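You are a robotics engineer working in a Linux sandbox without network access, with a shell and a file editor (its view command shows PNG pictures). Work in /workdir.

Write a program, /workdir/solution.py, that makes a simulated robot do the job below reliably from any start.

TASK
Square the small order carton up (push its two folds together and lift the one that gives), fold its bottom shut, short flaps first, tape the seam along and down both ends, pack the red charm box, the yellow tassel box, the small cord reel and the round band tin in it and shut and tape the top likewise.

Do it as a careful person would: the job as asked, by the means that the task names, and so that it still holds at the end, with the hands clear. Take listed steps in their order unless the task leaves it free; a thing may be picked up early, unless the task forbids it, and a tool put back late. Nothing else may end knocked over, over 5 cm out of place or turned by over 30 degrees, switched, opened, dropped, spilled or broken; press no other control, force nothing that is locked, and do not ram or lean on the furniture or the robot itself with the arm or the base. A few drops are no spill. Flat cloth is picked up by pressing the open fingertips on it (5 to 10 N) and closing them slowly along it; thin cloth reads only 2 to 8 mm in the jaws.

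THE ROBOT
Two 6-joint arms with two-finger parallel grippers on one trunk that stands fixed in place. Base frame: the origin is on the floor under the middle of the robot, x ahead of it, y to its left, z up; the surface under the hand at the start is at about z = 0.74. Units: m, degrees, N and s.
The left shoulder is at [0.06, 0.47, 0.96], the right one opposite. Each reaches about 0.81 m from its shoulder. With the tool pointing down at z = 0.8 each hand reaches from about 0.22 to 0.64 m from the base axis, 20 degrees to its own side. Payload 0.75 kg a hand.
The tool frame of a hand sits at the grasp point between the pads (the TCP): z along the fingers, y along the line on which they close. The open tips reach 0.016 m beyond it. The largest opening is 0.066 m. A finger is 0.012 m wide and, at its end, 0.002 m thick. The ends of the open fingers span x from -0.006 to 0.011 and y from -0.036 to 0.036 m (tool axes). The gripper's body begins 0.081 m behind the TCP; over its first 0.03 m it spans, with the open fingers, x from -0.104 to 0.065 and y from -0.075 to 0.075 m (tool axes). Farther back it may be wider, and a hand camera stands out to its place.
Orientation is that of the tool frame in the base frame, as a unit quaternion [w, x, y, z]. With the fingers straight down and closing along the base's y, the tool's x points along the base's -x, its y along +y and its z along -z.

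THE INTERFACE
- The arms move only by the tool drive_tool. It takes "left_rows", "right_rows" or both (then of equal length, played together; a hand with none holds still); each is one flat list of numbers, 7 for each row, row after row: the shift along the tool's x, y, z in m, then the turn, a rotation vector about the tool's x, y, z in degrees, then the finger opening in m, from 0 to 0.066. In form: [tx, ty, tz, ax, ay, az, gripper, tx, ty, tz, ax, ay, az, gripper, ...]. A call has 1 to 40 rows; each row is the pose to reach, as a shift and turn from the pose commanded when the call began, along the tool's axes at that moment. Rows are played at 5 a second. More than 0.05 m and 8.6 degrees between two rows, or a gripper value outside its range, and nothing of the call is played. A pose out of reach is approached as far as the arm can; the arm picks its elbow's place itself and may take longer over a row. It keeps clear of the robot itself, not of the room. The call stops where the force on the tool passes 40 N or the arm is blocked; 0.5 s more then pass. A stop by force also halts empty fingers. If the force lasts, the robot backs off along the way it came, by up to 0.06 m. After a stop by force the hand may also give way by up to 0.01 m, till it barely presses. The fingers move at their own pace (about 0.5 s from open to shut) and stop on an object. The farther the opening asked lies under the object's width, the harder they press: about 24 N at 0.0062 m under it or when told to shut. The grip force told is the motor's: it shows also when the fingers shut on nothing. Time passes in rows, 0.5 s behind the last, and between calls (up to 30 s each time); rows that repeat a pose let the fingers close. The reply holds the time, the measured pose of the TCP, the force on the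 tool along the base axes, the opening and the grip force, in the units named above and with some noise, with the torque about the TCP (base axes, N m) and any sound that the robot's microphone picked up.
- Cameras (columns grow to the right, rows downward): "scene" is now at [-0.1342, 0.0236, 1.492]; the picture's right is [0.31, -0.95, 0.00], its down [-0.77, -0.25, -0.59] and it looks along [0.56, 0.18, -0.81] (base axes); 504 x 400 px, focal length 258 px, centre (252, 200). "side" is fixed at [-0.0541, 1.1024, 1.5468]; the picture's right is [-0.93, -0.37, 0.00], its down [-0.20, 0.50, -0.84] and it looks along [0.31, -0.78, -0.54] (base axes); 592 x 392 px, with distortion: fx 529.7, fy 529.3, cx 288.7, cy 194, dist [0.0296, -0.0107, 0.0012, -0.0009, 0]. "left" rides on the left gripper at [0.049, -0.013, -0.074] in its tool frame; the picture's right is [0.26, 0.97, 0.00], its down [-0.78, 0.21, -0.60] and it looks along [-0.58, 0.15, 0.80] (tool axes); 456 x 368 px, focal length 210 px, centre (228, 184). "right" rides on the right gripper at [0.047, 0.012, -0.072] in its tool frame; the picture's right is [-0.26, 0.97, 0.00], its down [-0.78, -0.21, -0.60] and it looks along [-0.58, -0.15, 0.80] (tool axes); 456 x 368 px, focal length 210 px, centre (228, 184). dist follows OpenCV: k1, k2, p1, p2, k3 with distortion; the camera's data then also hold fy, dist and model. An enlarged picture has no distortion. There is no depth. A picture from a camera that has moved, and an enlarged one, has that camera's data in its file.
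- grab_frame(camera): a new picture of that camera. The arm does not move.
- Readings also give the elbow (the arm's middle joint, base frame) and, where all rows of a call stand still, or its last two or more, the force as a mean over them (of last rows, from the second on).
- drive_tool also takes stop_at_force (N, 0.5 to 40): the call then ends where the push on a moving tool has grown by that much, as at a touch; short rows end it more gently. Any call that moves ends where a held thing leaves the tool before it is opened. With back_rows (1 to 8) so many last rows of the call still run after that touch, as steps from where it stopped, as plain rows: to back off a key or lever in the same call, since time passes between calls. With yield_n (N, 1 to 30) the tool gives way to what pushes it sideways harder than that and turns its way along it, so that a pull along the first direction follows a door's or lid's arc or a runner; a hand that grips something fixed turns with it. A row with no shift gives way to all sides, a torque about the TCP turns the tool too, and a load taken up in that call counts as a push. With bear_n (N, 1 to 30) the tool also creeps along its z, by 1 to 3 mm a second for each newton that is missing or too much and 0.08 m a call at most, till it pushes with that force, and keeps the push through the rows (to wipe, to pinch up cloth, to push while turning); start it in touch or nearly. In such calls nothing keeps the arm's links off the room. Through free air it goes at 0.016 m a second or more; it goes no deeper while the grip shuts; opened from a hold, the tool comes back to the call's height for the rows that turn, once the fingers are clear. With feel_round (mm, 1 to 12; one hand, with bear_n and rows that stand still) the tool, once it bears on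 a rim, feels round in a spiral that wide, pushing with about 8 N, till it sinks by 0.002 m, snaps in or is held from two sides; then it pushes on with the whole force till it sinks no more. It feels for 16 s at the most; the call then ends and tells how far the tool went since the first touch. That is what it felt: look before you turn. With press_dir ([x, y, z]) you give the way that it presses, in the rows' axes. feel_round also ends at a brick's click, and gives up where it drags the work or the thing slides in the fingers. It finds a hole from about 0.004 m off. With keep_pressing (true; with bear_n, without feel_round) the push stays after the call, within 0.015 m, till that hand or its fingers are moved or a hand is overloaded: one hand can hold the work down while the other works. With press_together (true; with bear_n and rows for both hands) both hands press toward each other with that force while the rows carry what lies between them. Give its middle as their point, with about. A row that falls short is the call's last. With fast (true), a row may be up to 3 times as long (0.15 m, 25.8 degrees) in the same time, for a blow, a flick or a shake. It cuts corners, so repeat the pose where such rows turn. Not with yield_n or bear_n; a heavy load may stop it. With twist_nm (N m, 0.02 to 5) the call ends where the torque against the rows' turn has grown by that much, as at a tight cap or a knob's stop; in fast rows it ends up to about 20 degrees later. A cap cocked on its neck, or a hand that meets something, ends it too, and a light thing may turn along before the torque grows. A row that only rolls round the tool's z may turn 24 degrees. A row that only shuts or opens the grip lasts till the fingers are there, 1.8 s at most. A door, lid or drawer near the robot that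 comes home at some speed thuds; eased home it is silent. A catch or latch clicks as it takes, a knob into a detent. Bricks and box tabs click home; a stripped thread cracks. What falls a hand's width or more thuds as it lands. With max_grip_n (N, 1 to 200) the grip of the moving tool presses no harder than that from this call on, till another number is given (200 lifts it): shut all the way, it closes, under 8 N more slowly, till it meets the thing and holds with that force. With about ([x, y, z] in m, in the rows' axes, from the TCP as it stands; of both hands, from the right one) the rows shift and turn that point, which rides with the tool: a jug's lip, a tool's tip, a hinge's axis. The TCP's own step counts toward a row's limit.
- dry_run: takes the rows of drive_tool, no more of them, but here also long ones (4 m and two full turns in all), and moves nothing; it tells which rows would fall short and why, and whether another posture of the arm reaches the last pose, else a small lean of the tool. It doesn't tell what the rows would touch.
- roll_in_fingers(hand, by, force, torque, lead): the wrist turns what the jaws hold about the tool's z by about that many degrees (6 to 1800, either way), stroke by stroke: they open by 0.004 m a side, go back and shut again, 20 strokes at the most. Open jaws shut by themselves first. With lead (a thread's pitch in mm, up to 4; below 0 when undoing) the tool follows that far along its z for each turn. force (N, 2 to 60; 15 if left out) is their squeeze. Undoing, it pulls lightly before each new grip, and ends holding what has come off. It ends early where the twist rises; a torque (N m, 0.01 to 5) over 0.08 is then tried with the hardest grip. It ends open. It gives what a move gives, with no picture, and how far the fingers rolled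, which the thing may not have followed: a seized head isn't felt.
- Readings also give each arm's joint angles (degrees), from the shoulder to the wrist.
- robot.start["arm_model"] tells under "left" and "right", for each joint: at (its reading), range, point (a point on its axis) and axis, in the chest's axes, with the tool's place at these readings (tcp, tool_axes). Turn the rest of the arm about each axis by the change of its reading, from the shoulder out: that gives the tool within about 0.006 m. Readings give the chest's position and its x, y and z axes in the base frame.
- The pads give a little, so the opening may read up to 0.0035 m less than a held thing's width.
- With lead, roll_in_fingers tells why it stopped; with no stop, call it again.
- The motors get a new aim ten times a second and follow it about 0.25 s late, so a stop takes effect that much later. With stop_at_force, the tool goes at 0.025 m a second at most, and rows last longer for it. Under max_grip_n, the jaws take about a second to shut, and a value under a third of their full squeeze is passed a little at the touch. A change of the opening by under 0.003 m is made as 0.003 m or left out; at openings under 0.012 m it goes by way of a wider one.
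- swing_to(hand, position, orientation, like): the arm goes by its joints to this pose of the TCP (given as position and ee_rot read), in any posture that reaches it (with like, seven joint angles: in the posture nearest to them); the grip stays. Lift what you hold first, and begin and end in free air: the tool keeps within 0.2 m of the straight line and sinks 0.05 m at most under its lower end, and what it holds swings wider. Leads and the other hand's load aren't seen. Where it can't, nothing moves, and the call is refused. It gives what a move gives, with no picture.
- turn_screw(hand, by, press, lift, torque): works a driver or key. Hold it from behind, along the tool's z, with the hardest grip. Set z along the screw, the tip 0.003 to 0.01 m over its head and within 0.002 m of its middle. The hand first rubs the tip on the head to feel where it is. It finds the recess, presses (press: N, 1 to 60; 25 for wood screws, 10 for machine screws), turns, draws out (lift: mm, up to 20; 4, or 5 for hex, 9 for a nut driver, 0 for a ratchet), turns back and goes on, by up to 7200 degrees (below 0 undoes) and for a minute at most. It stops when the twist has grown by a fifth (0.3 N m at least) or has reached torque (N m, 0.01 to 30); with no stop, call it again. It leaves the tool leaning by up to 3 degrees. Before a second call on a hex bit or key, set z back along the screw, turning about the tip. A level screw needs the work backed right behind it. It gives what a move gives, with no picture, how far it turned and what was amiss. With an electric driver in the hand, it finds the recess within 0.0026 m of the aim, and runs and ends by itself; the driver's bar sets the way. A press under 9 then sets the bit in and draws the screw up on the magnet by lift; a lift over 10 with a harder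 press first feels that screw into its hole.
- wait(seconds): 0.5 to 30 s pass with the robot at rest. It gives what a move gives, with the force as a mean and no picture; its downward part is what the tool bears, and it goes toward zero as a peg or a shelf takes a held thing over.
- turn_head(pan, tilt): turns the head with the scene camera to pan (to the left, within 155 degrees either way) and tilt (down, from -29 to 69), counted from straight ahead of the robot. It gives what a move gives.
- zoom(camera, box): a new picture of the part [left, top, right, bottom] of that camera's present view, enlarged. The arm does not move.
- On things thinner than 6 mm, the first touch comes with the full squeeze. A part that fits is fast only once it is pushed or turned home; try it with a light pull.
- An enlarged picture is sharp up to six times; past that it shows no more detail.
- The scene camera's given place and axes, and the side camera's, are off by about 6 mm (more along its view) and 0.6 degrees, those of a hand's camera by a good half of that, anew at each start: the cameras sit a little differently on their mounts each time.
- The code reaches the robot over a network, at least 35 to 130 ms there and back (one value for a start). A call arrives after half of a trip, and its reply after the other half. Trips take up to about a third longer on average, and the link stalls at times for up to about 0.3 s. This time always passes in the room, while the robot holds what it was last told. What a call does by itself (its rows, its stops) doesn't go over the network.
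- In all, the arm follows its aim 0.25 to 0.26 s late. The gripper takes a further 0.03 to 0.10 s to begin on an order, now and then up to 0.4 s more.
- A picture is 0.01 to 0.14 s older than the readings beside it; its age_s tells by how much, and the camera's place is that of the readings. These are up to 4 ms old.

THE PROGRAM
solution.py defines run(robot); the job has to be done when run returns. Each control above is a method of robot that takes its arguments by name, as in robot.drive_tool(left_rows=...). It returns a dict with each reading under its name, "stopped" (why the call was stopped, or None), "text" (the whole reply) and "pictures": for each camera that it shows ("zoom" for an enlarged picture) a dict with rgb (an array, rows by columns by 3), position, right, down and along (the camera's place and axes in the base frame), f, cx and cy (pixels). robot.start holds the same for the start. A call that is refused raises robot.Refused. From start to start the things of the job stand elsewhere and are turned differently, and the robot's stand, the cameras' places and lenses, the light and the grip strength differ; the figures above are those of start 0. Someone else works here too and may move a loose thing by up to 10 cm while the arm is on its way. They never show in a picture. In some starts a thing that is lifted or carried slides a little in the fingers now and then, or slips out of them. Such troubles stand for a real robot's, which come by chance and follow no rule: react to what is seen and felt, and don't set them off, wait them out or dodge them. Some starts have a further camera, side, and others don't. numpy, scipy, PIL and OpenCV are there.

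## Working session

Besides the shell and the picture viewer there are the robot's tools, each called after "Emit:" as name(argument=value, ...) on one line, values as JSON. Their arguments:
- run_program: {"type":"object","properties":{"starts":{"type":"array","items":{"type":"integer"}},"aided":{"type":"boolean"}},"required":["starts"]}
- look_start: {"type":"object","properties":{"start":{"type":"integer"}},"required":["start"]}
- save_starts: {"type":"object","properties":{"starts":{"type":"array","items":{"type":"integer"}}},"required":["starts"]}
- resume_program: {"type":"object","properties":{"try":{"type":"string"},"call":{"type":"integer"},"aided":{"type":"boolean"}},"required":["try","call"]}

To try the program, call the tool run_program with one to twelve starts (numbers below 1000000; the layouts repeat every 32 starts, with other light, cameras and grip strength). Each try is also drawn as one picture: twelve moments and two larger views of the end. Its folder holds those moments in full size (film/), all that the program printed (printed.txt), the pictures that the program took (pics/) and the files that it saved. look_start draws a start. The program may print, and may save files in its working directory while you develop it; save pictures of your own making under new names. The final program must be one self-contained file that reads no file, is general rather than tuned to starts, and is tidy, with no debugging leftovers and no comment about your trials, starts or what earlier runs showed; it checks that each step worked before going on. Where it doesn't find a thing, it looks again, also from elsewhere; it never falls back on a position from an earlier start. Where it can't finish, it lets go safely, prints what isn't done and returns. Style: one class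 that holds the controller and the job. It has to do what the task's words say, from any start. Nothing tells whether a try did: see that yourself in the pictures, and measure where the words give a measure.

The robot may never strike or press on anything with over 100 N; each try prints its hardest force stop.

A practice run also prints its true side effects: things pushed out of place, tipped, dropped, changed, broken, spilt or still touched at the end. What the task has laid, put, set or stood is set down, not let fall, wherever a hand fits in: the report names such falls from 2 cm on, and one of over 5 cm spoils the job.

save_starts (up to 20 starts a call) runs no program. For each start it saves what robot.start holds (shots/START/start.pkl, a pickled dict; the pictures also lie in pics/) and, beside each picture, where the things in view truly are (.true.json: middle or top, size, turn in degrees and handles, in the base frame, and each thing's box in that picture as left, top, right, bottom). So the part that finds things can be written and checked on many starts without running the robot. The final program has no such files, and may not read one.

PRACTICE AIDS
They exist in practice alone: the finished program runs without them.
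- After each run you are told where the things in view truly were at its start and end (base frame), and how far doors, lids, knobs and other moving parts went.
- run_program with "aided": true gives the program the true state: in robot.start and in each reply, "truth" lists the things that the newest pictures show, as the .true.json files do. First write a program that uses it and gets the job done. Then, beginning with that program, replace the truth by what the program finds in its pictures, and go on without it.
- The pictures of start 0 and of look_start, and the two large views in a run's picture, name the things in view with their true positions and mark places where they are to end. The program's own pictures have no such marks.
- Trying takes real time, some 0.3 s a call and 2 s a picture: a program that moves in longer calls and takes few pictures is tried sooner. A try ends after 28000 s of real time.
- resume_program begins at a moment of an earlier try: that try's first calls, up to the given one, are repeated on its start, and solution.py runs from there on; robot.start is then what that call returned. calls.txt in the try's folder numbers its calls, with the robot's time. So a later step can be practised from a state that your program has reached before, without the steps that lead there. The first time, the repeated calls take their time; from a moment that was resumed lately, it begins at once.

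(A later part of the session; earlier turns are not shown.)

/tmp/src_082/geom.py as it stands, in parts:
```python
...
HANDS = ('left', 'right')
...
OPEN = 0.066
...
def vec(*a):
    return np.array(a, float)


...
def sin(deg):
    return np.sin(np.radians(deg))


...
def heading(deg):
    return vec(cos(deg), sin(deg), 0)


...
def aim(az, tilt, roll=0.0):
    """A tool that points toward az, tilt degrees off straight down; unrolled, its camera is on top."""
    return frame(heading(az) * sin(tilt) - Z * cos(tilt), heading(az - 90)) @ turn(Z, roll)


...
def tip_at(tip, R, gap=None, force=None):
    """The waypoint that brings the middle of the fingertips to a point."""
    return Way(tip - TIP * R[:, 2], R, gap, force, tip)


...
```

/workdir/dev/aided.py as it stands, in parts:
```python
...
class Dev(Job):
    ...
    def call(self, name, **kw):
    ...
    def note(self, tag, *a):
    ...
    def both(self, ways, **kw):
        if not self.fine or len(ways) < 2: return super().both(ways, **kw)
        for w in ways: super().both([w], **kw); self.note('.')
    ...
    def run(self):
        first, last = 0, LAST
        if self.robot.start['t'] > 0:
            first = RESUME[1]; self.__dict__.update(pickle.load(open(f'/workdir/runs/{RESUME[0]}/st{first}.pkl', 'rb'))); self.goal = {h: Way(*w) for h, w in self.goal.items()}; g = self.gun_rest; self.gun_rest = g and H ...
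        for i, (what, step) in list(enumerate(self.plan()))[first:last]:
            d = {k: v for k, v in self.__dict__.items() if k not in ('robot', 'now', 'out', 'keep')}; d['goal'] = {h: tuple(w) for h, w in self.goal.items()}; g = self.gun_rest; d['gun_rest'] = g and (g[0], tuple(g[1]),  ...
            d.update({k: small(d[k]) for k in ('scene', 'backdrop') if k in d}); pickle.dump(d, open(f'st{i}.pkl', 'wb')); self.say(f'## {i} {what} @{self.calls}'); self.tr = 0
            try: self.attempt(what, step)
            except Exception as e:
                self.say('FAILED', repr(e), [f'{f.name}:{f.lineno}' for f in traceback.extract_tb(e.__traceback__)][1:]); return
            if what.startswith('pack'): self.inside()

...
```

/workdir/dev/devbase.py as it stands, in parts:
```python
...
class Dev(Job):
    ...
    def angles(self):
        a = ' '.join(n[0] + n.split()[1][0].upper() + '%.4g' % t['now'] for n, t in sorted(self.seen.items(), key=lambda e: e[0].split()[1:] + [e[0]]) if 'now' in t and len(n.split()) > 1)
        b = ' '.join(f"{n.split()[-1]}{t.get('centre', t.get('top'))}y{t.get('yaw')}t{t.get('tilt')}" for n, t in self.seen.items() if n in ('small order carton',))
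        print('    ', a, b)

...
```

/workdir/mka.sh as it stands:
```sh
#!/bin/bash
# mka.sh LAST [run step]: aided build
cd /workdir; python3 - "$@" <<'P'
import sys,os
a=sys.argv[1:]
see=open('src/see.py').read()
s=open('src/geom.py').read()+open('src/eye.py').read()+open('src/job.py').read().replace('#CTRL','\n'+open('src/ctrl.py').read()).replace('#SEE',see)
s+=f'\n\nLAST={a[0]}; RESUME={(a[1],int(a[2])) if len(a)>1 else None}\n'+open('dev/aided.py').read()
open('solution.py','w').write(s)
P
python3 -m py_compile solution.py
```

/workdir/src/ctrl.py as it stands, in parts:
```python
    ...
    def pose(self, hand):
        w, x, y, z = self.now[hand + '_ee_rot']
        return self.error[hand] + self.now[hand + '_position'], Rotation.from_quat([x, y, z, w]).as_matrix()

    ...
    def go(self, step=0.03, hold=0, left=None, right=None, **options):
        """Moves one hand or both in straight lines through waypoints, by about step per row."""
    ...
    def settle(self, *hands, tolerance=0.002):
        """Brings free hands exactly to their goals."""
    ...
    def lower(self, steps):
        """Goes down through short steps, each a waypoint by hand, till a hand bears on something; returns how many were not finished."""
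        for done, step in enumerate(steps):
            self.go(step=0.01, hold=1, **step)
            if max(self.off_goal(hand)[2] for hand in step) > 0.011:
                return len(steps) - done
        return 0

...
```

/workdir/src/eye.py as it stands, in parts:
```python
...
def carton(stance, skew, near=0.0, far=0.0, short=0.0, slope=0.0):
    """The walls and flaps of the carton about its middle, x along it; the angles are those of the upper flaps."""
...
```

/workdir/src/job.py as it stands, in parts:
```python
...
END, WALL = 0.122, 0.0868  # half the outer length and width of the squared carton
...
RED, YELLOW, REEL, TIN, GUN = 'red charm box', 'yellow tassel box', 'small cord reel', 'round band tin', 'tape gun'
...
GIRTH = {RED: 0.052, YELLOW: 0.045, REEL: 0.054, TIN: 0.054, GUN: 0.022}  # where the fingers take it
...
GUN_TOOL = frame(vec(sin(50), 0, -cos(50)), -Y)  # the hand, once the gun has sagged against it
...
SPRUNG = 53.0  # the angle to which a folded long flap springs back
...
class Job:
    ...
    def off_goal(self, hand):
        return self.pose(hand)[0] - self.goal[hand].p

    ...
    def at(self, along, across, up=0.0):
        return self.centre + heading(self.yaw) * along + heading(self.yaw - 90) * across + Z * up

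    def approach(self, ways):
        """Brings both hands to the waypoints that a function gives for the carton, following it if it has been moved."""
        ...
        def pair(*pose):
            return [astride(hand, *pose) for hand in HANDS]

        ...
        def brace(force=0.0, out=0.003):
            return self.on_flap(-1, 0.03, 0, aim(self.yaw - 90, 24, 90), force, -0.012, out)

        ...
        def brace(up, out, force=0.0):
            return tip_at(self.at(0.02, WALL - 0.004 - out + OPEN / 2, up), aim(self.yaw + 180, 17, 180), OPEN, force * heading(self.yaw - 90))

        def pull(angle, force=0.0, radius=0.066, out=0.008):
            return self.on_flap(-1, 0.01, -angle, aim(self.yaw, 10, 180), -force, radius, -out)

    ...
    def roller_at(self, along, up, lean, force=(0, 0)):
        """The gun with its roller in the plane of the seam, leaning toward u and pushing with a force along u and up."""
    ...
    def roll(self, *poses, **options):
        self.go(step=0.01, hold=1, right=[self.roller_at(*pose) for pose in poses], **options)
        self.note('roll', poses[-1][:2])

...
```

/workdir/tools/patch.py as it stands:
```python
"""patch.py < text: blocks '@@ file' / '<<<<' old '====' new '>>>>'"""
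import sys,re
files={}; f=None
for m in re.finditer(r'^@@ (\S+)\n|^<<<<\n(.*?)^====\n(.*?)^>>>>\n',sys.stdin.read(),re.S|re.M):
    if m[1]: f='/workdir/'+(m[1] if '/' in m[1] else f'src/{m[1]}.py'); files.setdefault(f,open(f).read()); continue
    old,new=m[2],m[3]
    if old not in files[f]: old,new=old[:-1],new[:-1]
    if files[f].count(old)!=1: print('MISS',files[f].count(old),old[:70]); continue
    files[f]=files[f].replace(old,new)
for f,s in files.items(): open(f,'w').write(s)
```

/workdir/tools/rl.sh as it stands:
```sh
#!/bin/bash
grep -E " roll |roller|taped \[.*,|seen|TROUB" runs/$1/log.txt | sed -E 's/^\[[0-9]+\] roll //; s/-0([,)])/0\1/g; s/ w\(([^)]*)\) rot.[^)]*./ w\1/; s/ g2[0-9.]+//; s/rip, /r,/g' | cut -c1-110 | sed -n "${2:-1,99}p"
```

```bash
cd /workdir && awk '/^## 8/,/^## 9/' runs/092_start15/log.txt | cut -c1-170 | head -30; awk '/^## 14/,0' runs/092_start15/log.txt | cut -c1-170 | head -40; grep -c TROUBLE runs/092_start15/log.txt;  grep TROUBLE runs/092_start15/log.txt
```

```text
## 8 turn the carton over @456
[459]   carton 3% E(6,6,-2) wall91 R94 L95 N90 F90 d(-6,-3) yaw142 z876 t90 | [89, 90, 90]
   tips l [3,-2,-1] [-1,2,-0] 0.05
   tips r [5,0,-2] [0,1,1] 0.03
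[466|741] clamped : L e(2,0,2) F(-10,12,2) g60 R e(1,1,2) F(11,-4,-2) g0 | wall91 L95 R94 N90 F90 d(-4,-7) yaw142 z876 t90 l<5,-4,33> r<0,-3,33>
[468|743] clamped : L e(1,-3,1) F(-4,-2,2) g60 R e(2,0,8) F(3,-7,1) g0 | wall91 L95 R94 N90 F90 pitch-5 d(6,21) yaw143 z879 t90 l<5,-4,32> r<0,-2,34>
[470|746] clamped : L e(-1,-1,-1) F(-4,11,-1) g60 R e(5,-2,5) F(4,-7,0) g0 | wall91 L95 R94 N90 F90 d(-7,-4) yaw101 z878 t90 l<7,-8,30> r<-1,-7,33>
[473]   carton 2% E(2,2,-0) wall91 R94 L95 N90 F90 d(-6,-5) yaw101 z876 t90 | [90, 90, 90]
[478]   carton 2% E(1,3,-1) wall91 R94 L95 N90 F90 d(-2,-2) yaw101 z876 t90 | [89, 90, 90]
   tips l [7,14,-0] [-1,-0,4] 0.01
   tips r [4,-7,0] [0,-1,1] 0.01
[483|771] clamped : L e(-1,-1,-1) F(-5,14,0) g35 R e(-1,-0,-1) F(3,-13,1) g0 | wall91 L95 R94 F90 N90 d(-6,-3) yaw103 z876 t90 l<7,-5,25> r<2,5,25>
[485|773] clamped : L e(-5,-3,-1) F(-2,10,1) g35 R e(0,-0,-1) F(5,-10,-2) g0 | wall91 L95 R94 F90 N90 d(-6,-2) yaw103 z905 t90 l<5,1,22> r<1,5,25>
[487|776] clamped : L e(-5,-4,2) F(1,8,-2) g35 R e(0,-1,-5) F(2,-9,-3) g0 | wall91 L95 R94 F90 N90 pitch6 d(115,31) yaw103 z983 t90 l<3,0,24> r<1,4,25>
[489|781] clamped : L e(-3,-3,3) F(-3,12,-1) g35 R e(6,-3,-1) F(5,-12,0) g0 | wall91 L94 R93 N90 N90 pitch6 d(118,99) yaw102 z872 t1 l<4,-1,21> r<-0,-3,21>
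[491|785] clamped : L e(-7,-7,1) F(-4,11,0) g35 R e(5,-6,-4) F(5,-11,-2) g0 | wall91 L94 R93 N90 F90 pitch14 d(104,209) yaw98 z934 t90 l<3,-5,20> r<-1,-7,29>
[496|790] clamped : L e(-1,-3,3) F(-4,12,1) g35 R e(2,-2,-0) F(0,-12,1) g0 | wall91 R0 L0 N1 pitch4 d(-5,14) yaw99 z794 t90
[499]   carton 2% E(2,-6,-0) wall91 L0 R0 N1 F4 d(-6,15) yaw99 z792 t90 | [90, 0, 2]
## 9 open the top wide @499
## 14 fold the short top flaps @645
[648]   carton 7% E(0,-6,0) wall91 R0 L0 F4 N-46 d(-1,5) yaw99 z792 t90 | [91, -45, 3]
   tips l [5,13,-1] [-0,-0,4] 0.02
   tips r [4,-1,-6] [-2,-0,0] 0.02
[652]   carton BAD10% E(13,-13,0) wall91 L2 R2 F4 N-46 d(-13,13) yaw99 z792 t90 | [90, -47, 3]
!TROUBLE the carton gave way instead of its short flaps
[657]   carton 7% E(2,-5,-0) wall91 L1 R1 d(-9,1) yaw99 z792 t90 | [91, -45, 3]
[660]   carton 7% E(2,-5,-0) wall91 R1 L1 F4 N-46 d(-1,5) yaw99 z792 t90 | [91, -45, 3]
   tips l [5,12,-0] [-0,-1,4] 0.02
   tips r [3,-1,-6] [-1,-0,0] 0.02
   STOP 663 in row 7 (left hand): limit at 41 N  l28,28,12 F-1,1,-0
!TROUBLE stopped in row 7 (left hand): the force on the tool passed its limit at 41 N (the readings
[667]   carton 7% E(1,-5,-0) wall91 L1 R2 d(-16,19) yaw100 z792 t90 | [91, -45, 3]
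[670]   carton 7% E(1,-5,-0) wall91 R2 L1 N-46 F4 d(-1,5) yaw100 z792 t90 | [91, -45, 3]
   tips l [8,11,1] [-1,0,4] 0.01
   tips r [3,-3,-0] [-0,-0,1] 0.03
[677|1061] clamped : L e(-2,1,-0) F(-3,10,2) g60 R e(-1,1,2) F(-0,-9,1) g0 | wall91 R2 L1 N-46 d(-3,5) yaw101 z792 t90
[679|1063] clamped : L e(-6,-3,2) F(0,3,-3) g60 R e(-3,0,1) F(4,-5,-1) g0 | wall91 L1 R1 N-45 d(17,4) yaw101 z792 t90
[681|1065] clamped : L e(-6,-3,3) F(0,2,-2) g60 R e(-4,0,2) F(1,-6,-1) g0 | wall91 L1 R1 N-45 d(-3,39) yaw101 z792 t90
[684]   carton 7% E(2,-5,-1) wall91 L1 R1 N-45 F4 d(-3,39) yaw101 z792 t90 | [90, -45, 3]
[687]   carton 7% E(2,-5,-1) wall91 R1 L1 F4 N-45 d(-2,5) yaw101 z792 t90 | [90, -46, 3]
   tips l [5,13,-1] [-0,-0,4] 0.02
   tips r [3,-1,-4] [-1,-0,1] 0.02
[691]   carton 10% E(3,-5,-1) wall91 R2 L2 F4 N-45 d(-16,18) yaw102 z792 t90 | [90, -46, 3]
   STOP 692 in row 2 (left hand): limit at 48 N  l26,31,10 F1,-1,0
!TROUBLE stopped in row 2 (left hand): the force on the tool passed its limit at 48 N (the readings
[696]   carton 7% E(1,-5,0) wall91 L1 R2 d(-19,20) yaw101 z792 t90 | [90, -45, 3]
[699]   carton 7% E(0,-5,0) wall91 R2 L1 N-45 F4 d(-1,5) yaw101 z792 t90 | [90, -45, 3]
   tips l [8,12,1] [-1,1,3] 0.01
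   tips r [2,-5,-1] [-0,-1,1] 0.02
[706|1107] clamped : L e(-1,3,0) F(-4,10,0) g60 R e(-5,1,-0) F(-0,-8,1) g0 | wall91 L1 R1 N-45 d(-1,5) yaw102 z792 t90
[708|1109] clamped : L e(-3,-2,3) F(1,2,-2) g60 R e(-7,1,-3) F(2,-5,-2) g0 | wall91 R1 L1 N-45 d(18,-1) yaw99 z792 t90
[710|1111] clamped : L e(-4,-2,2) F(-2,6,1) g60 R e(-7,0,-2) F(3,-4,-3) g0 | wall91 L1 R1 N-45 d(-2,48) yaw99 z792 t90
[713]   carton 7% E(0,-5,-0) wall91 R1 L1 N-45 F4 d(-2,48) yaw99 z792 t90 | [90, -45, 3]
[716]   carton 7% E(-0,-5,-0) wall91 L1 R1 N-45 F4 d(0,5) yaw99 z792 t90 | [90, -45, 3]
   tips l [8,12,1] [-1,1,3] 0.02
   tips r [1,-6,-1] [-0,-1,1] 0.02
[723|1122] clamped : L e(2,3,-1) F(-4,11,2) g60 R e(-5,-0,-0) F(0,-10,0) g0 | wall91 L1 R1 N-45 d(-1,5) yaw100 z792 t90
[725|1124] clamped : L e(0,-1,0) F(1,4,-2) g60 R e(-6,1,-2) F(3,-6,-2) g0 | wall91 L1 R1 N-45 d(1,3) yaw99 z792 t90
[727|1126] clamped : L e(0,-0,1) F(2,4,-2) g60 R e(-7,2,1) F(0,-8,1) g0 | wall91 R1 L1 N-45 d(-0,47) yaw99 z792 t90
9
!TROUBLE the fold did not give
!TROUBLE the fold did not give
!TROUBLE the fold did not give
!TROUBLE the tape does not cover the seam and the near end
!TROUBLE the carton gave way instead of its short flaps
!TROUBLE stopped in row 7 (left hand): the force on the tool passed its limit at 41 N (the readings
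!TROUBLE stopped in row 2 (left hand): the force on the tool passed its limit at 48 N (the readings
!TROUBLE stopped in row 2 (left hand): the force on the tool passed its limit at 49 N (the readings
!TROUBLE the carton gave way instead of its short flaps
```

```bash
cd /workdir && grep -E "roll -1(3|2)[0-9],-(60|12) " runs/092_start{26,20,14,19,21}/log.txt | sed -E 's/.*start([0-9]+).*roll ([^ ]*) .* (g[0-9.]+) .*/\1 \2 \3/' | tr '\n' ';'; echo; grep -E "roll -106,36 " runs/092_start{26,20,14,19,21}/log.txt | sed -E 's/.*start([0-9]+).*roll ([^ ]*) .* (g[0-9.]+) .*/\1 \3/' | tr '\n' ';'
python3 tools/patch.py <<'P'
@@ job
<<<<
    def roll_on_wall(self, side, lean, heights):
        """Feels for the near (side 1) or far (-1) end wall with the roller, and rolls over it."""
        force = -side * (8.5 + 0.6 * self.failures), 0
        self.settle('right')
        self.roll(*[(side * (END + 0.004), heights[0], lean)] * 2, (side * (END + 0.012), heights[0], lean, force))
        p, R = self.pose('right')
        along = side * (END + 0.012) + (p - R @ GUN_TOOL.T @ self.gun_tcp - self.goal['right'].at) @ heading(self.yaw)
        self.roll(*[(along, up, lean, force) for up in heights])
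====
    def roll_on_wall(self, side, lean, start, end):
        """Feels for the near (side 1) or far (-1) end wall, and rolls up or down it as hard as the grip allows.

        Where the roller tips over the wall's edge it stops, and the height of that is kept."""
        def beyond():
            p, R = self.pose('right')
            return (p - R @ GUN_TOOL.T @ self.gun_tcp - self.goal['right'].at) @ heading(self.yaw)

        self.roll((side * 0.15, start, lean))
        self.settle('right')
        push = hardest = 8.5 + 0.6 * self.failures
        wall, width, inward = side * (END + 0.012), self.width('right'), []
        self.roll(*[(side * (END + 0.004), start, lean)] * 2, (wall, start, lean, (-side * push, 0)))
        wall += beyond()
        for up in np.linspace(start, end, round(abs(end - start) / 0.011) + 1):
            push = np.clip(push - 1500 * (self.width('right') - width - 0.0008), 6, hardest)
            self.roll((wall, up, lean, (-side * push, 0)))
            inward.append(-side * beyond())
            if end > start and inward[-1] - min(inward[-3:]) > 0.011:
                self.brink[side] = up
                break
        return up
>>>>
<<<<
        self.go(right=[self.roller_at(-0.152, 0, lean / 2), self.roller_at(-0.15, -0.06, lean)])
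        self.roll_on_wall(-1, lean, (-0.06, -0.012))
        self.roll((-0.132, 0.004, 0.8 * lean, (5, 0)), (-0.134, 0.02, lean / 2, (2, 0)), (-0.13, 0.04, 3), (-0.106, 0.036, 3))
====
        self.roll((-0.152, 0, lean / 2))
        for _ in range(2):
            start = self.brink[-1] - 0.074
            up = self.roll_on_wall(-1, lean, start, 0.07)
            if self.brink[-1] - start > 0.06:
                break
            self.roll((-0.152, up, lean))
        self.roll((-0.126, up + 0.008, 0.8 * lean), (-0.12, 0.04, 3), (-0.106, 0.036, 3))
>>>>
<<<<
        self.roll((0.15, -0.03, lean))
        middle =
====
        middle =
>>>>
<<<<
        self.roll_on_wall(1, lean, (-0.03, -0.006, -0.062))
        self.roll((0.15, -0.04, lean - 2), (0.155, 0.025, 48))
====
        self.roll((0.15, self.roll_on_wall(1, lean, self.brink[1] - 0.055, 0.07), lean))
        self.roll_on_wall(1, lean, self.brink[1] - 0.028, self.brink[1] - 0.08)
        self.roll((0.15, self.brink[1] - 0.055, lean - 2), (0.155, 0.025, 48))
>>>>
<<<<
        self.drift = -0.006
====
        self.brink = {1: 0.014, -1: 0.014}  # the heights, as read, at which the roller tips over the near and far ends
        self.drift = -0.006
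>>>>
<<<<
            jammed = self.lower([dict(zip(HANDS, pair(tilt, OPEN, 0.004, up))) for tilt, up in ((45, -0.023), (40, -0.032), (35, -0.04))])
====
            jammed = self.lower([dict(zip(HANDS, pair(tilt, OPEN, 0.004, up))) for tilt, up in ((45, -0.023), (40, -0.032), (35, -0.04))])
            jammed = jammed or (self.off_goal('left') - self.off_goal('right')) @ heading(self.yaw) > 0.024
>>>>
<<<<
    def flare_near_flap(self):
        """Bends the near top flap outward, to make room for a hand in the carton."""
====
    def flare_long_flaps(self):
        """Bends the top flaps outward: the far one clear of the short flaps, and the near one wide, to make room for a hand."""
>>>>
<<<<
        self.both([(brace(0.025, 0.022), pull(0, out=0.03)), (brace(0.025, 0), pull(0, out=0.014))], step=0.015)
====
        self.both([(brace(0.062, 0.022), pull(0, 0, 0.02, 0.03)), (brace(0.062, 0), pull(0, 0, 0.02, 0.014))], step=0.015)
        self.both([(brace(0.062, out, 6), pull(0, 6, 0.02, 0.006)) for out in (0, -0.022)], step=0.008, hold=2)
        self.note('far flared')
        self.call('wait', seconds=6)
        self.both([(brace(0.062, 0.005), pull(0, 0, 0.02, 0.02)), (brace(0.025, 0.005), pull(0, out=0.025)), (brace(0.025, 0), pull(0, out=0.014))], step=0.015)
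>>>>
<<<<
        self.flaps = -44, 0, 0
====
        self.flaps = -44, -6, 0
>>>>
<<<<
self.flare_near_flap)
====
self.flare_long_flaps)
>>>>
<<<<
            self.flaps = SPRUNG, 0, 92
====
            self.flaps = SPRUNG, self.flaps[1], 92
>>>>
<<<<
            return tip_at(self.at(0.075, WALL + out - 0.025, up), aim(self.yaw + 180, 55, 180), 0.05, -force * heading(self.yaw - 90) - 0.5 * force * Z)
====
            across = WALL + out - 0.025 - sin(self.flaps[1]) * (up + 0.02)
            return tip_at(self.at(0.075, across, up), aim(self.yaw + 180, 55, 180), 0.05, -force * heading(self.yaw - 90) - 0.5 * force * Z)
>>>>
<<<<
        self.approach(lambda: (push(0, out=0.03), brace(out=0.03)))
====
        self.approach(lambda: (push(self.flaps[1], out=0.03), brace(out=0.03)))
>>>>
<<<<
            self.both([(push(0, out=0.03), brace(out=0.03))], step=0.015)
====
            self.both([(push(self.flaps[1], out=0.03), brace(out=0.03))], step=0.015)
>>>>
<<<<
np.linspace(0.03, -0.002, 4)])
====
np.linspace(0.026, -0.002, 5)])
>>>>
<<<<
        if self.skew > 70:
====
        if self.skew > 66:
>>>>
<<<<
        if self.skew < 70:
====
        if self.skew <= 66:
>>>>
@@ see
<<<<
        if doubt < 0.1:
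            self.centre, self.yaw, self.skew = vec(x, y, self.centre[2]), yaw, angles[0]
        return doubt < 0.1
====
        fitting = doubt < (0.15 if self.stance == 'top' and near < 0 else 0.1)  # what is packed does not look like card
        if fitting:
            self.centre, self.yaw, self.skew = vec(x, y, self.centre[2]), yaw, angles[0]
        return fitting
>>>>
P
sed -i "s/self.goal = {h: Way(\*w) for h, w in self.goal.items()}; g = self.gun_rest/self.goal = {h: Way(*w) for h, w in self.goal.items()}; g = self.gun_rest/" dev/aided.py
grep '^## [79] ' runs/092_start{14,26,15}/log.txt
```

```text
26 -134,-60 g23.8;26 -126,-12 g25.7;26 -134,-60 g24.1;26 -124,-12 g26.1;26 -134,-60 g24.4;26 -124,-12 g27.1;26 -134,-60 g24.8;26 -120,-12 g27.4;26 -134,-60 g25.4;20 -134,-60 g23.1;20 -125,-12 g23.1;20 -134,-60 g23.4;20 -128,-12 g23.7;20 -134,-60 g23.1;20 -127,-12 g23.1;14 -134,-60 g21.9;14 -123,-12 g22.2;14 -134,-60 g21.9;14 -126,-12 g22.1;14 -134,-60 g22.1;14 -134,-60 g22.0;14 -124,-12 g21.9;14 -134,-60 g22.0;14 -123,-12 g21.8;19 -134,-60 g22.1;19 -128,-12 g23.0;19 -134,-60 g21.9;19 -128,-12 g22.8;21 -134,-60 g22.4;21 -128,-12 g22.9;21 -134,-60 g22.6;21 -127,-12 g22.9;
26 g21.8;26 g21.8;26 g21.8;26 g21.8;26 g21.8;20 g21.6;20 g21.9;20 g21.9;14 g21.9;14 g21.9;14 g21.9;14 g21.9;14 g21.8;19 g21.8;19 g21.9;21 g21.8;21 g21.8;runs/092_start14/log.txt:## 7 tape the bottom @180
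runs/092_start26/log.txt:## 7 tape the bottom @223
runs/092_start15/log.txt:## 7 tape the bottom @274
runs/092_start15/log.txt:## 9 open the top wide @499
```

```bash
cd /workdir && python3 tools/patch.py <<'P'
@@ job
<<<<
                self.brink[side] = up
====
                self.brink[side] = max(up, -0.03)
>>>>
P
./mka.sh 8 092_start14 7
```

```text
(no output)
```

Emit:
resume_program(try="092_start14", call=180, aided=true)

```text
start 14: the program ran to its end; ended at 640 s after 289 calls; force stops 0; side effects: none; picture: runs/093_start14/film.png
truly, at the start (base frame, m): small order carton middle [0.482, 0.135, 0.742], turned -90.0 degrees; red charm box middle [0.356, 0.395, 0.758], turned 78.0 degrees; small order carton inside top [0.437, 0.135, 0.828], turned -90.0 degrees; yellow tassel box middle [0.612, 0.344, 0.756], turned 61.0 degrees; small cord reel middle [0.357, -0.196, 0.759], turned 33.0 degrees; round band tin middle [0.605, -0.202, 0.755], turned 65.0 degrees; small order carton left bottom flap middle [0.392, 0.17, 0.749], turned to 0.0 degrees (shut 90.0, open 0.0); small order carton left wall middle [0.482, 0.17, 0.749], turned to 2.0 degrees (shut 90.0, open 0.0); small order carton front bottom flap middle [0.388, 0.135, 0.742], turned to 0.0 degrees (shut 90.0, open 0.0); small order carton back bottom flap middle [0.388, -0.035, 0.752], turned to 0.0 degrees (shut 90.0, open 0.0); small order carton left top flap middle [0.572, 0.17, 0.749], turned to 0.0 degrees (shut 90.0, open 0.0); small order carton back wall middle [0.482, -0.035, 0.752], turned to 178.0 degrees (shut 90.0, open 0.0); small order carton front top flap middle [0.576, 0.135, 0.742], turned to 0.0 degrees (shut 90.0, open 0.0);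 small order carton back top flap middle [0.576, -0.035, 0.752], turned to 0.0 degrees (shut 90.0, open 0.0); red tape gun middle [0.511, -0.338, 0.769], turned 5.0 degrees
truly, at the end (base frame, m): small order carton middle [0.319, -0.2, 0.876], turned -32.0 degrees; red charm box middle [0.356, 0.395, 0.758], turned 78.0 degrees; small order carton inside top [0.365, -0.127, 0.921], turned -32.0 degrees; yellow tassel box middle [0.612, 0.344, 0.756], turned 61.0 degrees; small cord reel middle [0.335, -0.508, 0.759], turned -77.0 degrees; round band tin middle [0.605, -0.202, 0.755], turned 65.0 degrees; small order carton front bottom flap middle [0.342, -0.164, 0.927], turned to 90.4 degrees (shut 90.0, open 0.0); small order carton right bottom flap middle [0.435, -0.169, 0.922], turned to 91.8 degrees (shut 90.0, open 0.0); small order carton right wall middle [0.471, -0.193, 0.876], turned to 88.0 degrees (shut 90.0, open 0.0); small order carton back bottom flap middle [0.393, -0.093, 0.927], turned to 90.4 degrees (shut 90.0, open 0.0); small order carton left bottom flap middle [0.3, -0.087, 0.917], turned to 98.3 degrees (shut 90.0, open 0.0); small order carton front top flap middle [0.319, -0.2, 0.783], turned to 0.9 degrees (shut 90.0, open 0.0); red tape gun middle [0.51, -0.346, 0.769], turned 1.0 degrees; small order carton right top flap middle [0.47, -0.193, 0.787], turned to -0.0 degrees (shut 90.0, open 0.0); small order carton left wall middle [0.264, -0.063, 0.876], turned to 88.0 degrees (shut 90.0, open 0.0); small order carton back wall middle [0.416, -0.056, 0.876], turned to 92.0 degrees (shut 90.0, open 0.0)
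truly, parts that move: small order carton left bottom flap turns from 90 (shut) to 0 (open) degrees: 0 at the start, 0 to 161.3 on the way, 98.3 at the end; small order carton left wall turns from 90 (shut) to 0 (open) degrees: 2 at the start, 2 to 135 on the way, 88 at the end; small order carton front bottom flap turns from 90 (shut) to 0 (open) degrees: 0 at the start, 0 to 90.5 on the way, 90.4 at the end; small order carton back bottom flap turns from 90 (shut) to 0 (open) degrees: 0 at the start, 0 to 90.4 on the way, 90.4 at the end; small order carton left top flap turns from 90 (shut) to 0 (open) degrees: 0 at the start, 0 to 1.5 on the way, 1.3 at the end; small order carton back wall turns from 90 (shut) to 0 (open) degrees: 178 at the start, 45 to 178 on the way, 92 at the end; small order carton front top flap turns from 90 (shut) to 0 (open) degrees: 0 at the start, -2.6 to 5.8 on the way, 0.9 at the end; small order carton back top flap turns from 90 (shut) to 0 (open) degrees: 0 at the start, -3 to 3.8 on the way, 1.3 at the end
Trying again to tape the bottom, because the tape does not cover the seam and the near end.
```

```bash
cd /workdir && tools/rl.sh 093_start14 | cut -c1-100
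```

```text
   roller [-4,-3,-21] [3,5,-1] 0.05
   seen(-147,24,42) TRUE(-134,26,58) lean-2 w5,-7
-152,0 read(-151,4,3) F(3,-4,-7) TRUE(-146,4,29) lean-20 w0,-2
-150,-60 read(-150,2,-58) F(4,-3,-5) TRUE(-152,4,-27) lean-34 w0,-3
-134,-60 read(-127,7,-52) F(-2,-3,-5) TRUE(-137,13,-26) lean-32 w-1,-4 rip
-127,-60 read(-122,5,-57) F(-11,2,-4) TRUE(-137,16,-34) lean-32 w1,-3 rip
-127,-49 read(-121,6,-46) F(-7,0,-6) TRUE(-138,19,-26) lean-30 w1,-3
-127,-38 read(-120,7,-36) F(-7,-1,-6) TRUE(-137,17,-15) lean-31 w-1,-4
-127,-27 read(-119,6,-22) F(-4,-1,-8) TRUE(-136,13,-2) lean-30 w-2,-4
-127,-17 read(-114,10,-6) F(-3,-2,-3) TRUE(-129,17,15) lean-31 w0,-3
-127,-6 read(-86,15,9) F(3,-4,-6) TRUE(-92,16,35) lean-35 w-4,-2
-152,-6 read(-153,6,-3) F(4,-3,-5) TRUE(-157,3,22) lean-32 w-2,-2
-150,-80 read(-150,3,-86) F(-5,4,-4) TRUE(-156,12,-60) lean-33 w1,-1
-134,-80 read(-125,3,-68) F(-4,-4,-4) TRUE(-136,12,-46) lean-31 w-1,-3
-125,-80 read(-120,4,-72) F(-11,2,-4) TRUE(-137,14,-53) lean-30 w2,-3
-125,-69 read(-119,5,-61) F(-7,1,-7) TRUE(-138,19,-42) lean-29 w2,-3
-125,-58 read(-118,6,-48) F(-6,0,-6) TRUE(-137,16,-30) lean-29 w-1,-4
-125,-48 read(-118,6,-36) F(-6,-1,-7) TRUE(-136,18,-17) lean-29 w0,-4
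-125,-37 read(-118,7,-25) F(-6,-1,-6) TRUE(-136,18,-6) lean-29 w0,-4
-125,-26 read(-117,7,-13) F(-3,-3,-6) TRUE(-135,17,6) lean-29 w0,-4
-125,-16 read(-83,13,5) F(2,-2,-6) TRUE(-88,17,32) lean-36 w-4,-2
-106,36 read(-110,3,42) F(-3,4,-2) TRUE(-98,4,53) lean-2 w2,1
-106,8 read(-104,3,11) F(0,0,-3) TRUE(-94,5,24) lean-5 w1,0
-25,8 read(-24,10,1) F(-3,2,5) TRUE(-5,4,14) lean-8 w2,0 snap, r,r,rip
132,8 read(131,4,-13) F(1,1,-3) TRUE(155,-20,-14) lean2 w2,6 r,r,r,snap
155,-15 read(155,15,-12) F(0,1,-4) TRUE(144,-26,-45) lean60 w2,3
   roller [3,-4,18] [5,-2,-4] 0.24
   seen(149,-33,-26) TRUE(144,-36,-54) lean60 w2,5
150,-41 read(158,40,-33) F(-3,-2,-4) TRUE(147,5,-66) lean58 w3,3
134,-41 read(139,39,-36) F(4,-1,-4) TRUE(134,5,-76) lean55 w4,2
133,-41 read(138,39,-37) F(9,1,-2) TRUE(134,2,-77) lean55 w4,3
133,-30 read(136,40,-31) F(6,1,-7) TRUE(134,4,-72) lean55 w4,3
133,-19 read(136,39,-19) F(7,1,-6) TRUE(135,6,-62) lean54 w3,3
133,-8 read(135,40,-7) F(7,1,-6) TRUE(135,6,-51) lean54 w4,3 rip
133,3 read(134,40,4) F(5,1,-6) TRUE(135,8,-40) lean54 w3,3 rip
133,15 read(134,40,15) F(5,0,-6) TRUE(133,9,-29) lean55 w3,3
133,26 read(134,42,26) F(5,0,-6) TRUE(133,11,-17) lean55 w3,3 rip
133,37 read(133,41,38) F(6,2,-6) TRUE(134,11,-7) lean54 w3,3
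133,48 read(110,41,59) F(0,1,-6) TRUE(111,12,15) lean57 w4,5 rip
150,48 read(160,40,54) F(-4,-3,-6) TRUE(161,13,9) lean55 w0,4
150,20 read(159,40,23) F(0,0,-4) TRUE(159,9,-20) lean55 w0,5
134,20 read(134,42,27) F(2,-2,-4) TRUE(133,12,-17) lean54 w4,2 rip
128,20 read(133,44,23) F(12,3,-3) TRUE(133,13,-20) lean54 w3,2 rip
128,9 read(134,46,12) F(8,-1,-4) TRUE(133,13,-31) lean54 w3,2
128,-1 read(134,44,6) F(11,0,-2) TRUE(134,12,-38) lean54 w4,1
128,-11 read(135,44,-4) F(11,2,-3) TRUE(135,9,-49) lean53 w3,2 rip
128,-22 read(136,44,-12) F(10,0,-2) TRUE(134,10,-56) lean54 w4,1
128,-32 read(136,45,-25) F(12,0,-1) TRUE(134,10,-68) lean53 w4,1
155,25 read(162,42,28) F(0,0,-5) TRUE(177,13,-6) lean37 w1,4
130,100 read(136,34,107) F(0,-1,-6) TRUE(167,12,95) lean12 w0,4 snap
   taped [2,42,42,42,41,40,39,37,34,31,46,46,45]
!TROUBLE the tape does not cover the seam and the near end
   roller [-3,-4,-19] [3,5,-1] 0.05
   seen(-146,21,43) TRUE(-132,18,57) lean-2 w1,-6
-152,0 read(-153,2,3) F(3,-4,-7) TRUE(-147,4,28) lean-22 w2,-2
-150,-90 read(-149,2,-89) F(4,-4,-6) TRUE(-154,5,-58) lean-37 w0,-4
-134,-90 read(-123,6,-80) F(-3,-3,-4) TRUE(-137,8,-54) lean-36 w2,-4
-123,-90 read(-116,6,-84) F(-13,3,-3) TRUE(-137,7,-64) lean-33 w2,-4
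-123,-79 read(-113,6,-75) F(-7,0,-6) TRUE(-136,10,-58) lean-32 w2,-4
-123,-68 read(-112,7,-62) F(-6,0,-6) TRUE(-137,7,-46) lean-32 w3,-4 rip
-123,-58 read(-112,6,-53) F(-7,2,-5) TRUE(-136,7,-35) lean-32 w3,-4
-123,-47 read(-112,8,-42) F(-5,2,-5) TRUE(-135,8,-24) lean-32 w3,-4 rip
-123,-36 read(-112,7,-29) F(-4,0,-5) TRUE(-134,4,-11) lean-33 w2,-4 rip
-123,-26 read(-112,7,-22) F(-3,-1,-6) TRUE(-135,4,-5) lean-32 w2,-4
-123,-15 read(-112,5,-10) F(-2,-2,-4) TRUE(-133,-2,7) lean-32 w0,-4
-123,-4 read(-95,9,7) F(4,-4,-6) TRUE(-103,-2,34) lean-38 w1,-2
-106,36 read(-107,4,37) F(-2,3,-2) TRUE(-97,-9,48) lean-3 w4,1
-106,8 read(-104,4,10) F(0,0,-3) TRUE(-96,-4,22) lean-5 w7,0
-25,8 read(-23,17,1) F(-1,2,5) TRUE(-8,8,14) lean-7 w7,0 r,r,rip
132,8 read(136,21,-13) F(1,0,-3) TRUE(156,2,-13) lean1 w4,7 r,r,rip
155,-15 read(163,41,-9) F(0,-1,-4) TRUE(148,12,-43) lean60 w7,3
   roller [6,-7,30] [3,-6,-0] 0.17
   seen(154,-8,-25) TRUE(147,10,-52) lean59 w6,5
150,-7 read(157,51,-3) F(-1,-1,-5) TRUE(144,23,-36) lean59 w6,5
134,-7 read(139,48,12) F(4,-2,-5) TRUE(136,21,-32) lean52 w7,2
132,-7 read(139,49,10) F(12,3,-2) TRUE(136,22,-34) lean52 w7,2
132,4 read(138,49,19) F(6,0,-6) TRUE(135,22,-25) lean52 w7,2
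132,15 read(138,51,29) F(7,0,-6) TRUE(135,25,-15) lean53 w7,2
132,26 read(138,50,38) F(7,0,-6) TRUE(134,25,-5) lean53 w7,2
132,37 read(107,50,61) F(1,1,-6) TRUE(103,26,17) lean56 w8,4
150,37 read(160,51,54) F(-2,-2,-4) TRUE(154,29,11) lean54 w4,4
150,9 read(158,49,23) F(1,0,-4) TRUE(154,24,-20) lean54 w5,4
134,9 read(140,50,18) F(6,-3,-5) TRUE(136,24,-26) lean53 w6,3
133,9 read(140,51,16) F(12,1,-2) TRUE(135,25,-28) lean54 w6,3
133,-1 read(140,51,9) F(10,0,-2) TRUE(136,24,-35) lean53 w6,3
133,-12 read(141,51,-1) F(10,-2,-2) TRUE(135,24,-45) lean53 w6,3
133,-22 read(141,52,-13) F(11,0,-2) TRUE(134,24,-56) lean54 w7,2
133,-33 read(141,52,-23) F(11,0,-3) TRUE(134,24,-65) lean54 w7,2
133,-43 read(142,52,-34) F(12,1,-2) TRUE(136,21,-77) lean53 w8,2
155,25 read(161,49,30) F(1,1,-6) TRUE(170,28,-4) lean37 w5,4
130,100 read(134,42,111) F(1,1,-2) TRUE(157,23,99) lean13 w1,5 snap
   taped [43,42,41,41,40,40,40,37,34,30,48,47,47]
   taped [82,53]
```

```bash
cd /workdir && python3 tools/patch.py <<'P'
@@ job
<<<<
        self.roll((-0.126, up + 0.008, 0.8 * lean), (-0.12, 0.04, 3), (-0.106, 0.036, 3))
        self.settle('right')
        self.roll((-0.106, 0.008, 0))
        self.roll(*[(-0.106, 0.008, 0)] * 7, (-0.025, 0.008, 0), bearing=-7.5 * Z)
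====
        landing = np.interp(self.brink[-1], [-0.02, 0.03], [-0.117, -0.105])  # a gun that rides high also rides near
        self.roll((-0.126, up + 0.008, 0.8 * lean), (-0.12, 0.04, 3), (landing, 0.036, 3))
        self.settle('right')
        self.roll((landing, 0.008, 0))
        self.roll(*[(landing, 0.008, 0)] * 7, (-0.025, 0.008, 0), bearing=-7.5 * Z)
>>>>
P
./mka.sh 8 092_start26 7
```

```text
(no output)
```

Emit:
resume_program(try="092_start26", call=223, aided=true)

```text
start 26: the program ran to its end; ended at 540 s after 138 calls; force stops 0; side effects: none; picture: runs/094_start26/film.png
truly, at the start (base frame, m): red charm box middle [0.431, 0.269, 0.758], turned -68.0 degrees; small order carton inside top [0.401, 0.035, 0.828], turned -89.0 degrees; yellow tassel box middle [0.561, 0.282, 0.756], turned 82.0 degrees; small cord reel middle [0.358, -0.329, 0.759], turned 150.0 degrees; round band tin middle [0.506, -0.326, 0.755], turned 6.0 degrees; small order carton left bottom flap middle [0.355, 0.069, 0.749], turned to 0.0 degrees (shut 90.0, open 0.0); small order carton back bottom flap middle [0.356, -0.136, 0.752], turned to 0.0 degrees (shut 90.0, open 0.0); small order carton front bottom flap middle [0.352, 0.033, 0.742], turned to 0.0 degrees (shut 90.0, open 0.0); small order carton left wall middle [0.445, 0.071, 0.749], turned to 2.0 degrees (shut 90.0, open 0.0); small order carton back wall middle [0.449, -0.134, 0.752], turned to 178.0 degrees (shut 90.0, open 0.0); small order carton left top flap middle [0.535, 0.073, 0.749], turned to 0.0 degrees (shut 90.0, open 0.0); small order carton front top flap middle [0.539, 0.038, 0.742], turned to 0.0 degrees (shut 90.0, open 0.0); small order carton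 back top flap middle [0.543, -0.132, 0.752], turned to 0.0 degrees (shut 90.0, open 0.0)
truly, at the end (base frame, m): small order carton middle [0.326, -0.184, 0.876], turned -40.0 degrees; red charm box middle [0.43, 0.302, 0.758], turned -69.0 degrees; small order carton inside top [0.382, -0.118, 0.921], turned -40.0 degrees; yellow tassel box middle [0.561, 0.282, 0.756], turned 82.0 degrees; small cord reel middle [0.332, -0.34, 0.759], turned 154.0 degrees; round band tin middle [0.506, -0.326, 0.755], turned 6.0 degrees; small order carton front bottom flap middle [0.354, -0.151, 0.927], turned to 90.3 degrees (shut 90.0, open 0.0); small order carton right bottom flap middle [0.446, -0.169, 0.92], turned to 94.6 degrees (shut 90.0, open 0.0); small order carton right wall middle [0.478, -0.197, 0.876], turned to 87.7 degrees (shut 90.0, open 0.0); small order carton back bottom flap middle [0.415, -0.088, 0.927], turned to 90.4 degrees (shut 90.0, open 0.0); small order carton left bottom flap middle [0.322, -0.07, 0.918], turned to 97.1 degrees (shut 90.0, open 0.0); red tape gun middle [0.475, -0.465, 0.769], turned 13.0 degrees; small order carton front top flap middle [0.327, -0.183, 0.783], turned to 1.5 degrees (shut 90.0, open 0.0); small order carton right top flap middle [0.478, -0.198, 0.787], turned to -0.0 degrees (shut 90.0, open 0.0); small order carton left wall middle [0.29, -0.042, 0.876], turned to 87.7 degrees (shut 90.0, open 0.0); small order carton back wall middle [0.442, -0.055, 0.876], turned to 92.3 degrees (shut 90.0, open 0.0)
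truly, parts that move: small order carton left bottom flap turns from 90 (shut) to 0 (open) degrees: 0 at the start, 0 to 160.8 on the way, 97.1 at the end; small order carton back bottom flap turns from 90 (shut) to 0 (open) degrees: 0 at the start, 0 to 90.4 on the way, 90.4 at the end; small order carton front bottom flap turns from 90 (shut) to 0 (open) degrees: 0 at the start, 0 to 90.4 on the way, 90.3 at the end; small order carton left wall turns from 90 (shut) to 0 (open) degrees: 2 at the start, 2 to 135 on the way, 87.7 at the end; small order carton back wall turns from 90 (shut) to 0 (open) degrees: 178 at the start, 45 to 178 on the way, 92.3 at the end; small order carton left top flap turns from 90 (shut) to 0 (open) degrees: 0 at the start, 0 to 0 on the way, -0 at the end; small order carton front top flap turns from 90 (shut) to 0 (open) degrees: 0 at the start, 0 to 12.2 on the way, 1.5 at the end; small order carton back top flap turns from 90 (shut) to 0 (open) degrees: 0 at the start, -3.2 to 2 on the way, -0.2 at the end
```

```bash
cd /workdir && grep -E " roll |taped \[.*,|seen|TROUB" runs/094_start26/log.txt | sed -E 's/^\[[0-9]+\] roll //; s/ rot.[^)]*.//; s/rip, /r,/g; s/ F\([^)]*\)//' | cut -c1-90 | head -70; ./mka.sh 17 092_start15 9
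```

```text
   seen(-153,6,45) TRUE(-153,7,42) lean7 w(1,0)
-152,0 read(-153,3,1) g21.8 TRUE(-152,-1,-8) lean-15 w(-0,2)
-150,-60 read(-152,4,-58) g21.8 TRUE(-143,-3,-67) lean-34 w(-2,2)
-134,-60 read(-127,1,-56) g23.8 TRUE(-136,-6,-82) lean-27 w(-4,2)
-127,-60 read(-126,1,-63) g23.8 TRUE(-137,-11,-90) lean-26 w(-5,2)
-127,-49 read(-126,0,-55) g23.8 TRUE(-137,-11,-81) lean-26 w(-5,2)
-127,-38 read(-126,0,-43) g23.8 TRUE(-136,-9,-69) lean-26 w(-5,2)
-127,-27 read(-126,2,-32) g23.8 TRUE(-137,-7,-60) lean-26 w(-5,2)
-127,-17 read(-125,2,-21) g23.8 TRUE(-137,-8,-47) lean-26 w(-5,2) rip
-127,-6 read(-125,2,-10) g23.8 TRUE(-137,-8,-37) lean-26 w(-5,2)
-127,5 read(-124,2,4) g23.8 TRUE(-137,-5,-23) lean-26 w(-4,2) rip
-127,16 read(-124,2,17) g23.8 TRUE(-137,-5,-10) lean-26 w(-4,2) rip
-127,27 read(-120,3,35) g23.8 TRUE(-133,-5,7) lean-27 w(-4,2) rip
-127,38 read(-99,7,46) g22.1 TRUE(-99,5,28) lean-33 w(-3,3)
-105,36 read(-106,0,33) g21.8 TRUE(-110,-3,27) lean6 w(0,3)
-105,8 read(-106,10,20) g21.8 TRUE(-107,5,13) lean2 w(2,1)
-25,8 read(-30,9,18) g21.8 TRUE(-32,1,14) lean4 w(-4,1) r,rip
132,8 read(124,11,9) g21.8 TRUE(119,12,13) lean15 w(-1,0) r,r,rip
155,-15 read(166,7,-22) g21.8 TRUE(173,11,-10) lean63 w(1,-2)
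   seen(153,14,-18) TRUE(164,11,-6) lean63 w(1,-2)
150,-41 read(152,-1,-27) g21.8 TRUE(160,3,-16) lean62 w(1,-3)
134,-41 read(121,-8,-42) g22.1 TRUE(135,-1,-35) lean63 w(3,-2)
117,-41 read(112,-7,-46) g23.8 TRUE(134,2,-51) lean58 w(3,-4) rip
117,-30 read(112,-7,-35) g23.8 TRUE(135,2,-41) lean58 w(3,-4)
117,-19 read(112,-8,-25) g23.8 TRUE(136,1,-31) lean58 w(4,-4) rip
117,-8 read(113,-7,-15) g23.8 TRUE(136,2,-21) lean57 w(3,-4)
117,3 read(113,-6,-3) g23.8 TRUE(135,2,-8) lean58 w(3,-4)
117,15 read(101,-6,17) g23.8 TRUE(121,-0,11) lean60 w(5,-3)
150,15 read(153,-7,11) g23.8 TRUE(175,-5,5) lean57 w(3,-3)
150,-13 read(153,-8,-18) g23.8 TRUE(175,-4,-23) lean57 w(3,-3)
134,-13 read(112,-3,3) g23.8 TRUE(134,5,-2) lean58 w(6,-5) rip
109,-13 read(107,-1,-5) g25.1 TRUE(135,5,-16) lean54 w(8,-9)
109,-24 read(106,-2,-13) g25.1 TRUE(136,5,-25) lean53 w(8,-9) rip
109,-34 read(106,-2,-22) g25.1 TRUE(135,5,-32) lean54 w(8,-9)
109,-45 read(106,-2,-31) g25.1 TRUE(137,5,-43) lean53 w(8,-9)
109,-55 read(105,-2,-41) g25.1 TRUE(137,5,-53) lean53 w(8,-9) rip
109,-66 read(105,-3,-52) g25.1 TRUE(137,5,-64) lean53 w(8,-9)
155,25 read(158,-2,28) g25.1 TRUE(188,-1,21) lean40 w(10,-5)
130,100 read(132,-0,104) g23.4 TRUE(150,9,102) lean18 w(4,-2) snap
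   taped [48,46,47,46,44,41,38,33,26,19,50,48,48]
   taped [51,51]
```

```bash
cd /workdir && python3 tools/patch.py <<'P'
@@ job
<<<<
        push = hardest = 8.5 + 0.6 * self.failures
        wall, width, inward = side * (END + 0.012), self.width('right'), []
====
        wall, push, inward = side * (END + 0.012), 8.0, []
>>>>
<<<<
            push = np.clip(push - 1500 * (self.width('right') - width - 0.0008), 6, hardest)
====
            push = np.clip(push - 1500 * (self.width('right') - GIRTH[GUN] - 0.0008), 6 + 0.3 * self.failures, 8.5 + 0.6 * self.failures)
>>>>
P
./mka.sh 17 092_start15 9
```

```text
(no output)
```

Emit:
resume_program(try="092_start15", call=499, aided=true)

```text
start 15: the program ran to its end; ended at 1157 s after 230 calls; force stops 0; side effects: none; picture: runs/095_start15/film.png
truly, at the start (base frame, m): red charm box middle [0.319, 0.254, 0.758], turned -122.0 degrees; small order carton inside top [0.387, 0.035, 0.828], turned -90.0 degrees; yellow tassel box middle [0.512, 0.346, 0.756], turned 95.0 degrees; small cord reel middle [0.343, -0.303, 0.759], turned -100.0 degrees; round band tin middle [0.452, -0.325, 0.755], turned -90.0 degrees; small order carton back bottom flap middle [0.338, -0.135, 0.752], turned to 0.0 degrees (shut 90.0, open 0.0); small order carton left bottom flap middle [0.342, 0.07, 0.749], turned to 0.0 degrees (shut 90.0, open 0.0); small order carton right bottom flap middle [0.342, -0.17, 0.745], turned to -0.0 degrees (shut 90.0, open 0.0); small order carton front bottom flap middle [0.338, 0.035, 0.742], turned to 0.0 degrees (shut 90.0, open 0.0); small order carton back wall middle [0.432, -0.135, 0.752], turned to 178.0 degrees (shut 90.0, open 0.0); small order carton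 left wall middle [0.432, 0.07, 0.749], turned to 2.0 degrees (shut 90.0, open 0.0); small order carton right wall middle [0.432, -0.17, 0.745], turned to 2.0 degrees (shut 90.0, open 0.0); small order carton left top flap middle [0.522, 0.07, 0.749], turned to 0.0 degrees (shut 90.0, open 0.0); small order carton back top flap middle [0.526, -0.135, 0.752], turned to 0.0 degrees (shut 90.0, open 0.0); small order carton right top flap middle [0.522, -0.17, 0.745], turned to -0.0 degrees (shut 90.0, open 0.0); small order carton front top flap middle [0.526, 0.035, 0.742], turned to 0.0 degrees (shut 90.0, open 0.0)
truly, at the end (base frame, m): small order carton middle [0.437, -0.046, 0.792], turned -38.0 degrees; red charm box middle [0.345, -0.129, 0.764], turned 145.0 degrees; small order carton inside top [0.384, -0.114, 0.748], turned -38.0 degrees; yellow tassel box middle [0.383, -0.065, 0.763], turned 144.0 degrees; small cord reel middle [0.363, -0.139, 0.8], turned -22.0 degrees; round band tin middle [0.347, -0.062, 0.794], turned 61.0 degrees; small order carton back wall middle [0.329, -0.181, 0.792], turned to 89.4 degrees (shut 90.0, open 0.0); small order carton back top flap middle [0.35, -0.155, 0.87], turned to 52.0 degrees (shut 90.0, open 0.0); small order carton front top flap middle [0.417, -0.072, 0.87], turned to 51.1 degrees (shut 90.0, open 0.0); small order carton back bottom flap middle [0.355, -0.147, 0.742], turned to 90.0 degrees (shut 90.0, open 0.0); small order carton left top flap middle [0.321, -0.066, 0.841], turned to 88.0 degrees (shut 90.0, open 0.0); small order carton left wall middle [0.287, -0.038, 0.792], turned to 90.6 degrees (shut 90.0, open 0.0); small order carton right top flap middle [0.445, -0.162, 0.834], turned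 to 96.7 degrees (shut 90.0, open 0.0); small order carton left bottom flap middle [0.321, -0.066, 0.745], turned to 89.7 degrees (shut 90.0, open 0.0); small order carton right bottom flap middle [0.445, -0.162, 0.746], turned to 91.0 degrees (shut 90.0, open 0.0); small order carton front bottom flap middle [0.411, -0.08, 0.742], turned to 90.0 degrees (shut 90.0, open 0.0)
truly, parts that move: small order carton back bottom flap turns from 90 (shut) to 0 (open) degrees: 0 at the start, -4.7 to 90.5 on the way, 90 at the end; small order carton left bottom flap turns from 90 (shut) to 0 (open) degrees: 0 at the start, 0 to 155.5 on the way, 89.7 at the end; small order carton right bottom flap turns from 90 (shut) to 0 (open) degrees: -0 at the start, -0 to 155.7 on the way, 91 at the end; small order carton front bottom flap turns from 90 (shut) to 0 (open) degrees: 0 at the start, -3.6 to 90.5 on the way, 90 at the end; small order carton back wall turns from 90 (shut) to 0 (open) degrees: 178 at the start, 45 to 178 on the way, 89.4 at the end; small order carton left wall turns from 90 (shut) to 0 (open) degrees: 2 at the start, 2 to 135 on the way, 90.6 at the end; small order carton right wall turns from 90 (shut) to 0 (open) degrees: 2 at the start, 2 to 135 on the way, 90.6 at the end; small order carton left top flap turns from 90 (shut) to 0 (open) degrees: 0 at the start, 0 to 92.7 on the way, 88 at the end
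Trying again to pack the yellow tassel box, because the yellow tassel box is not to be found.
```

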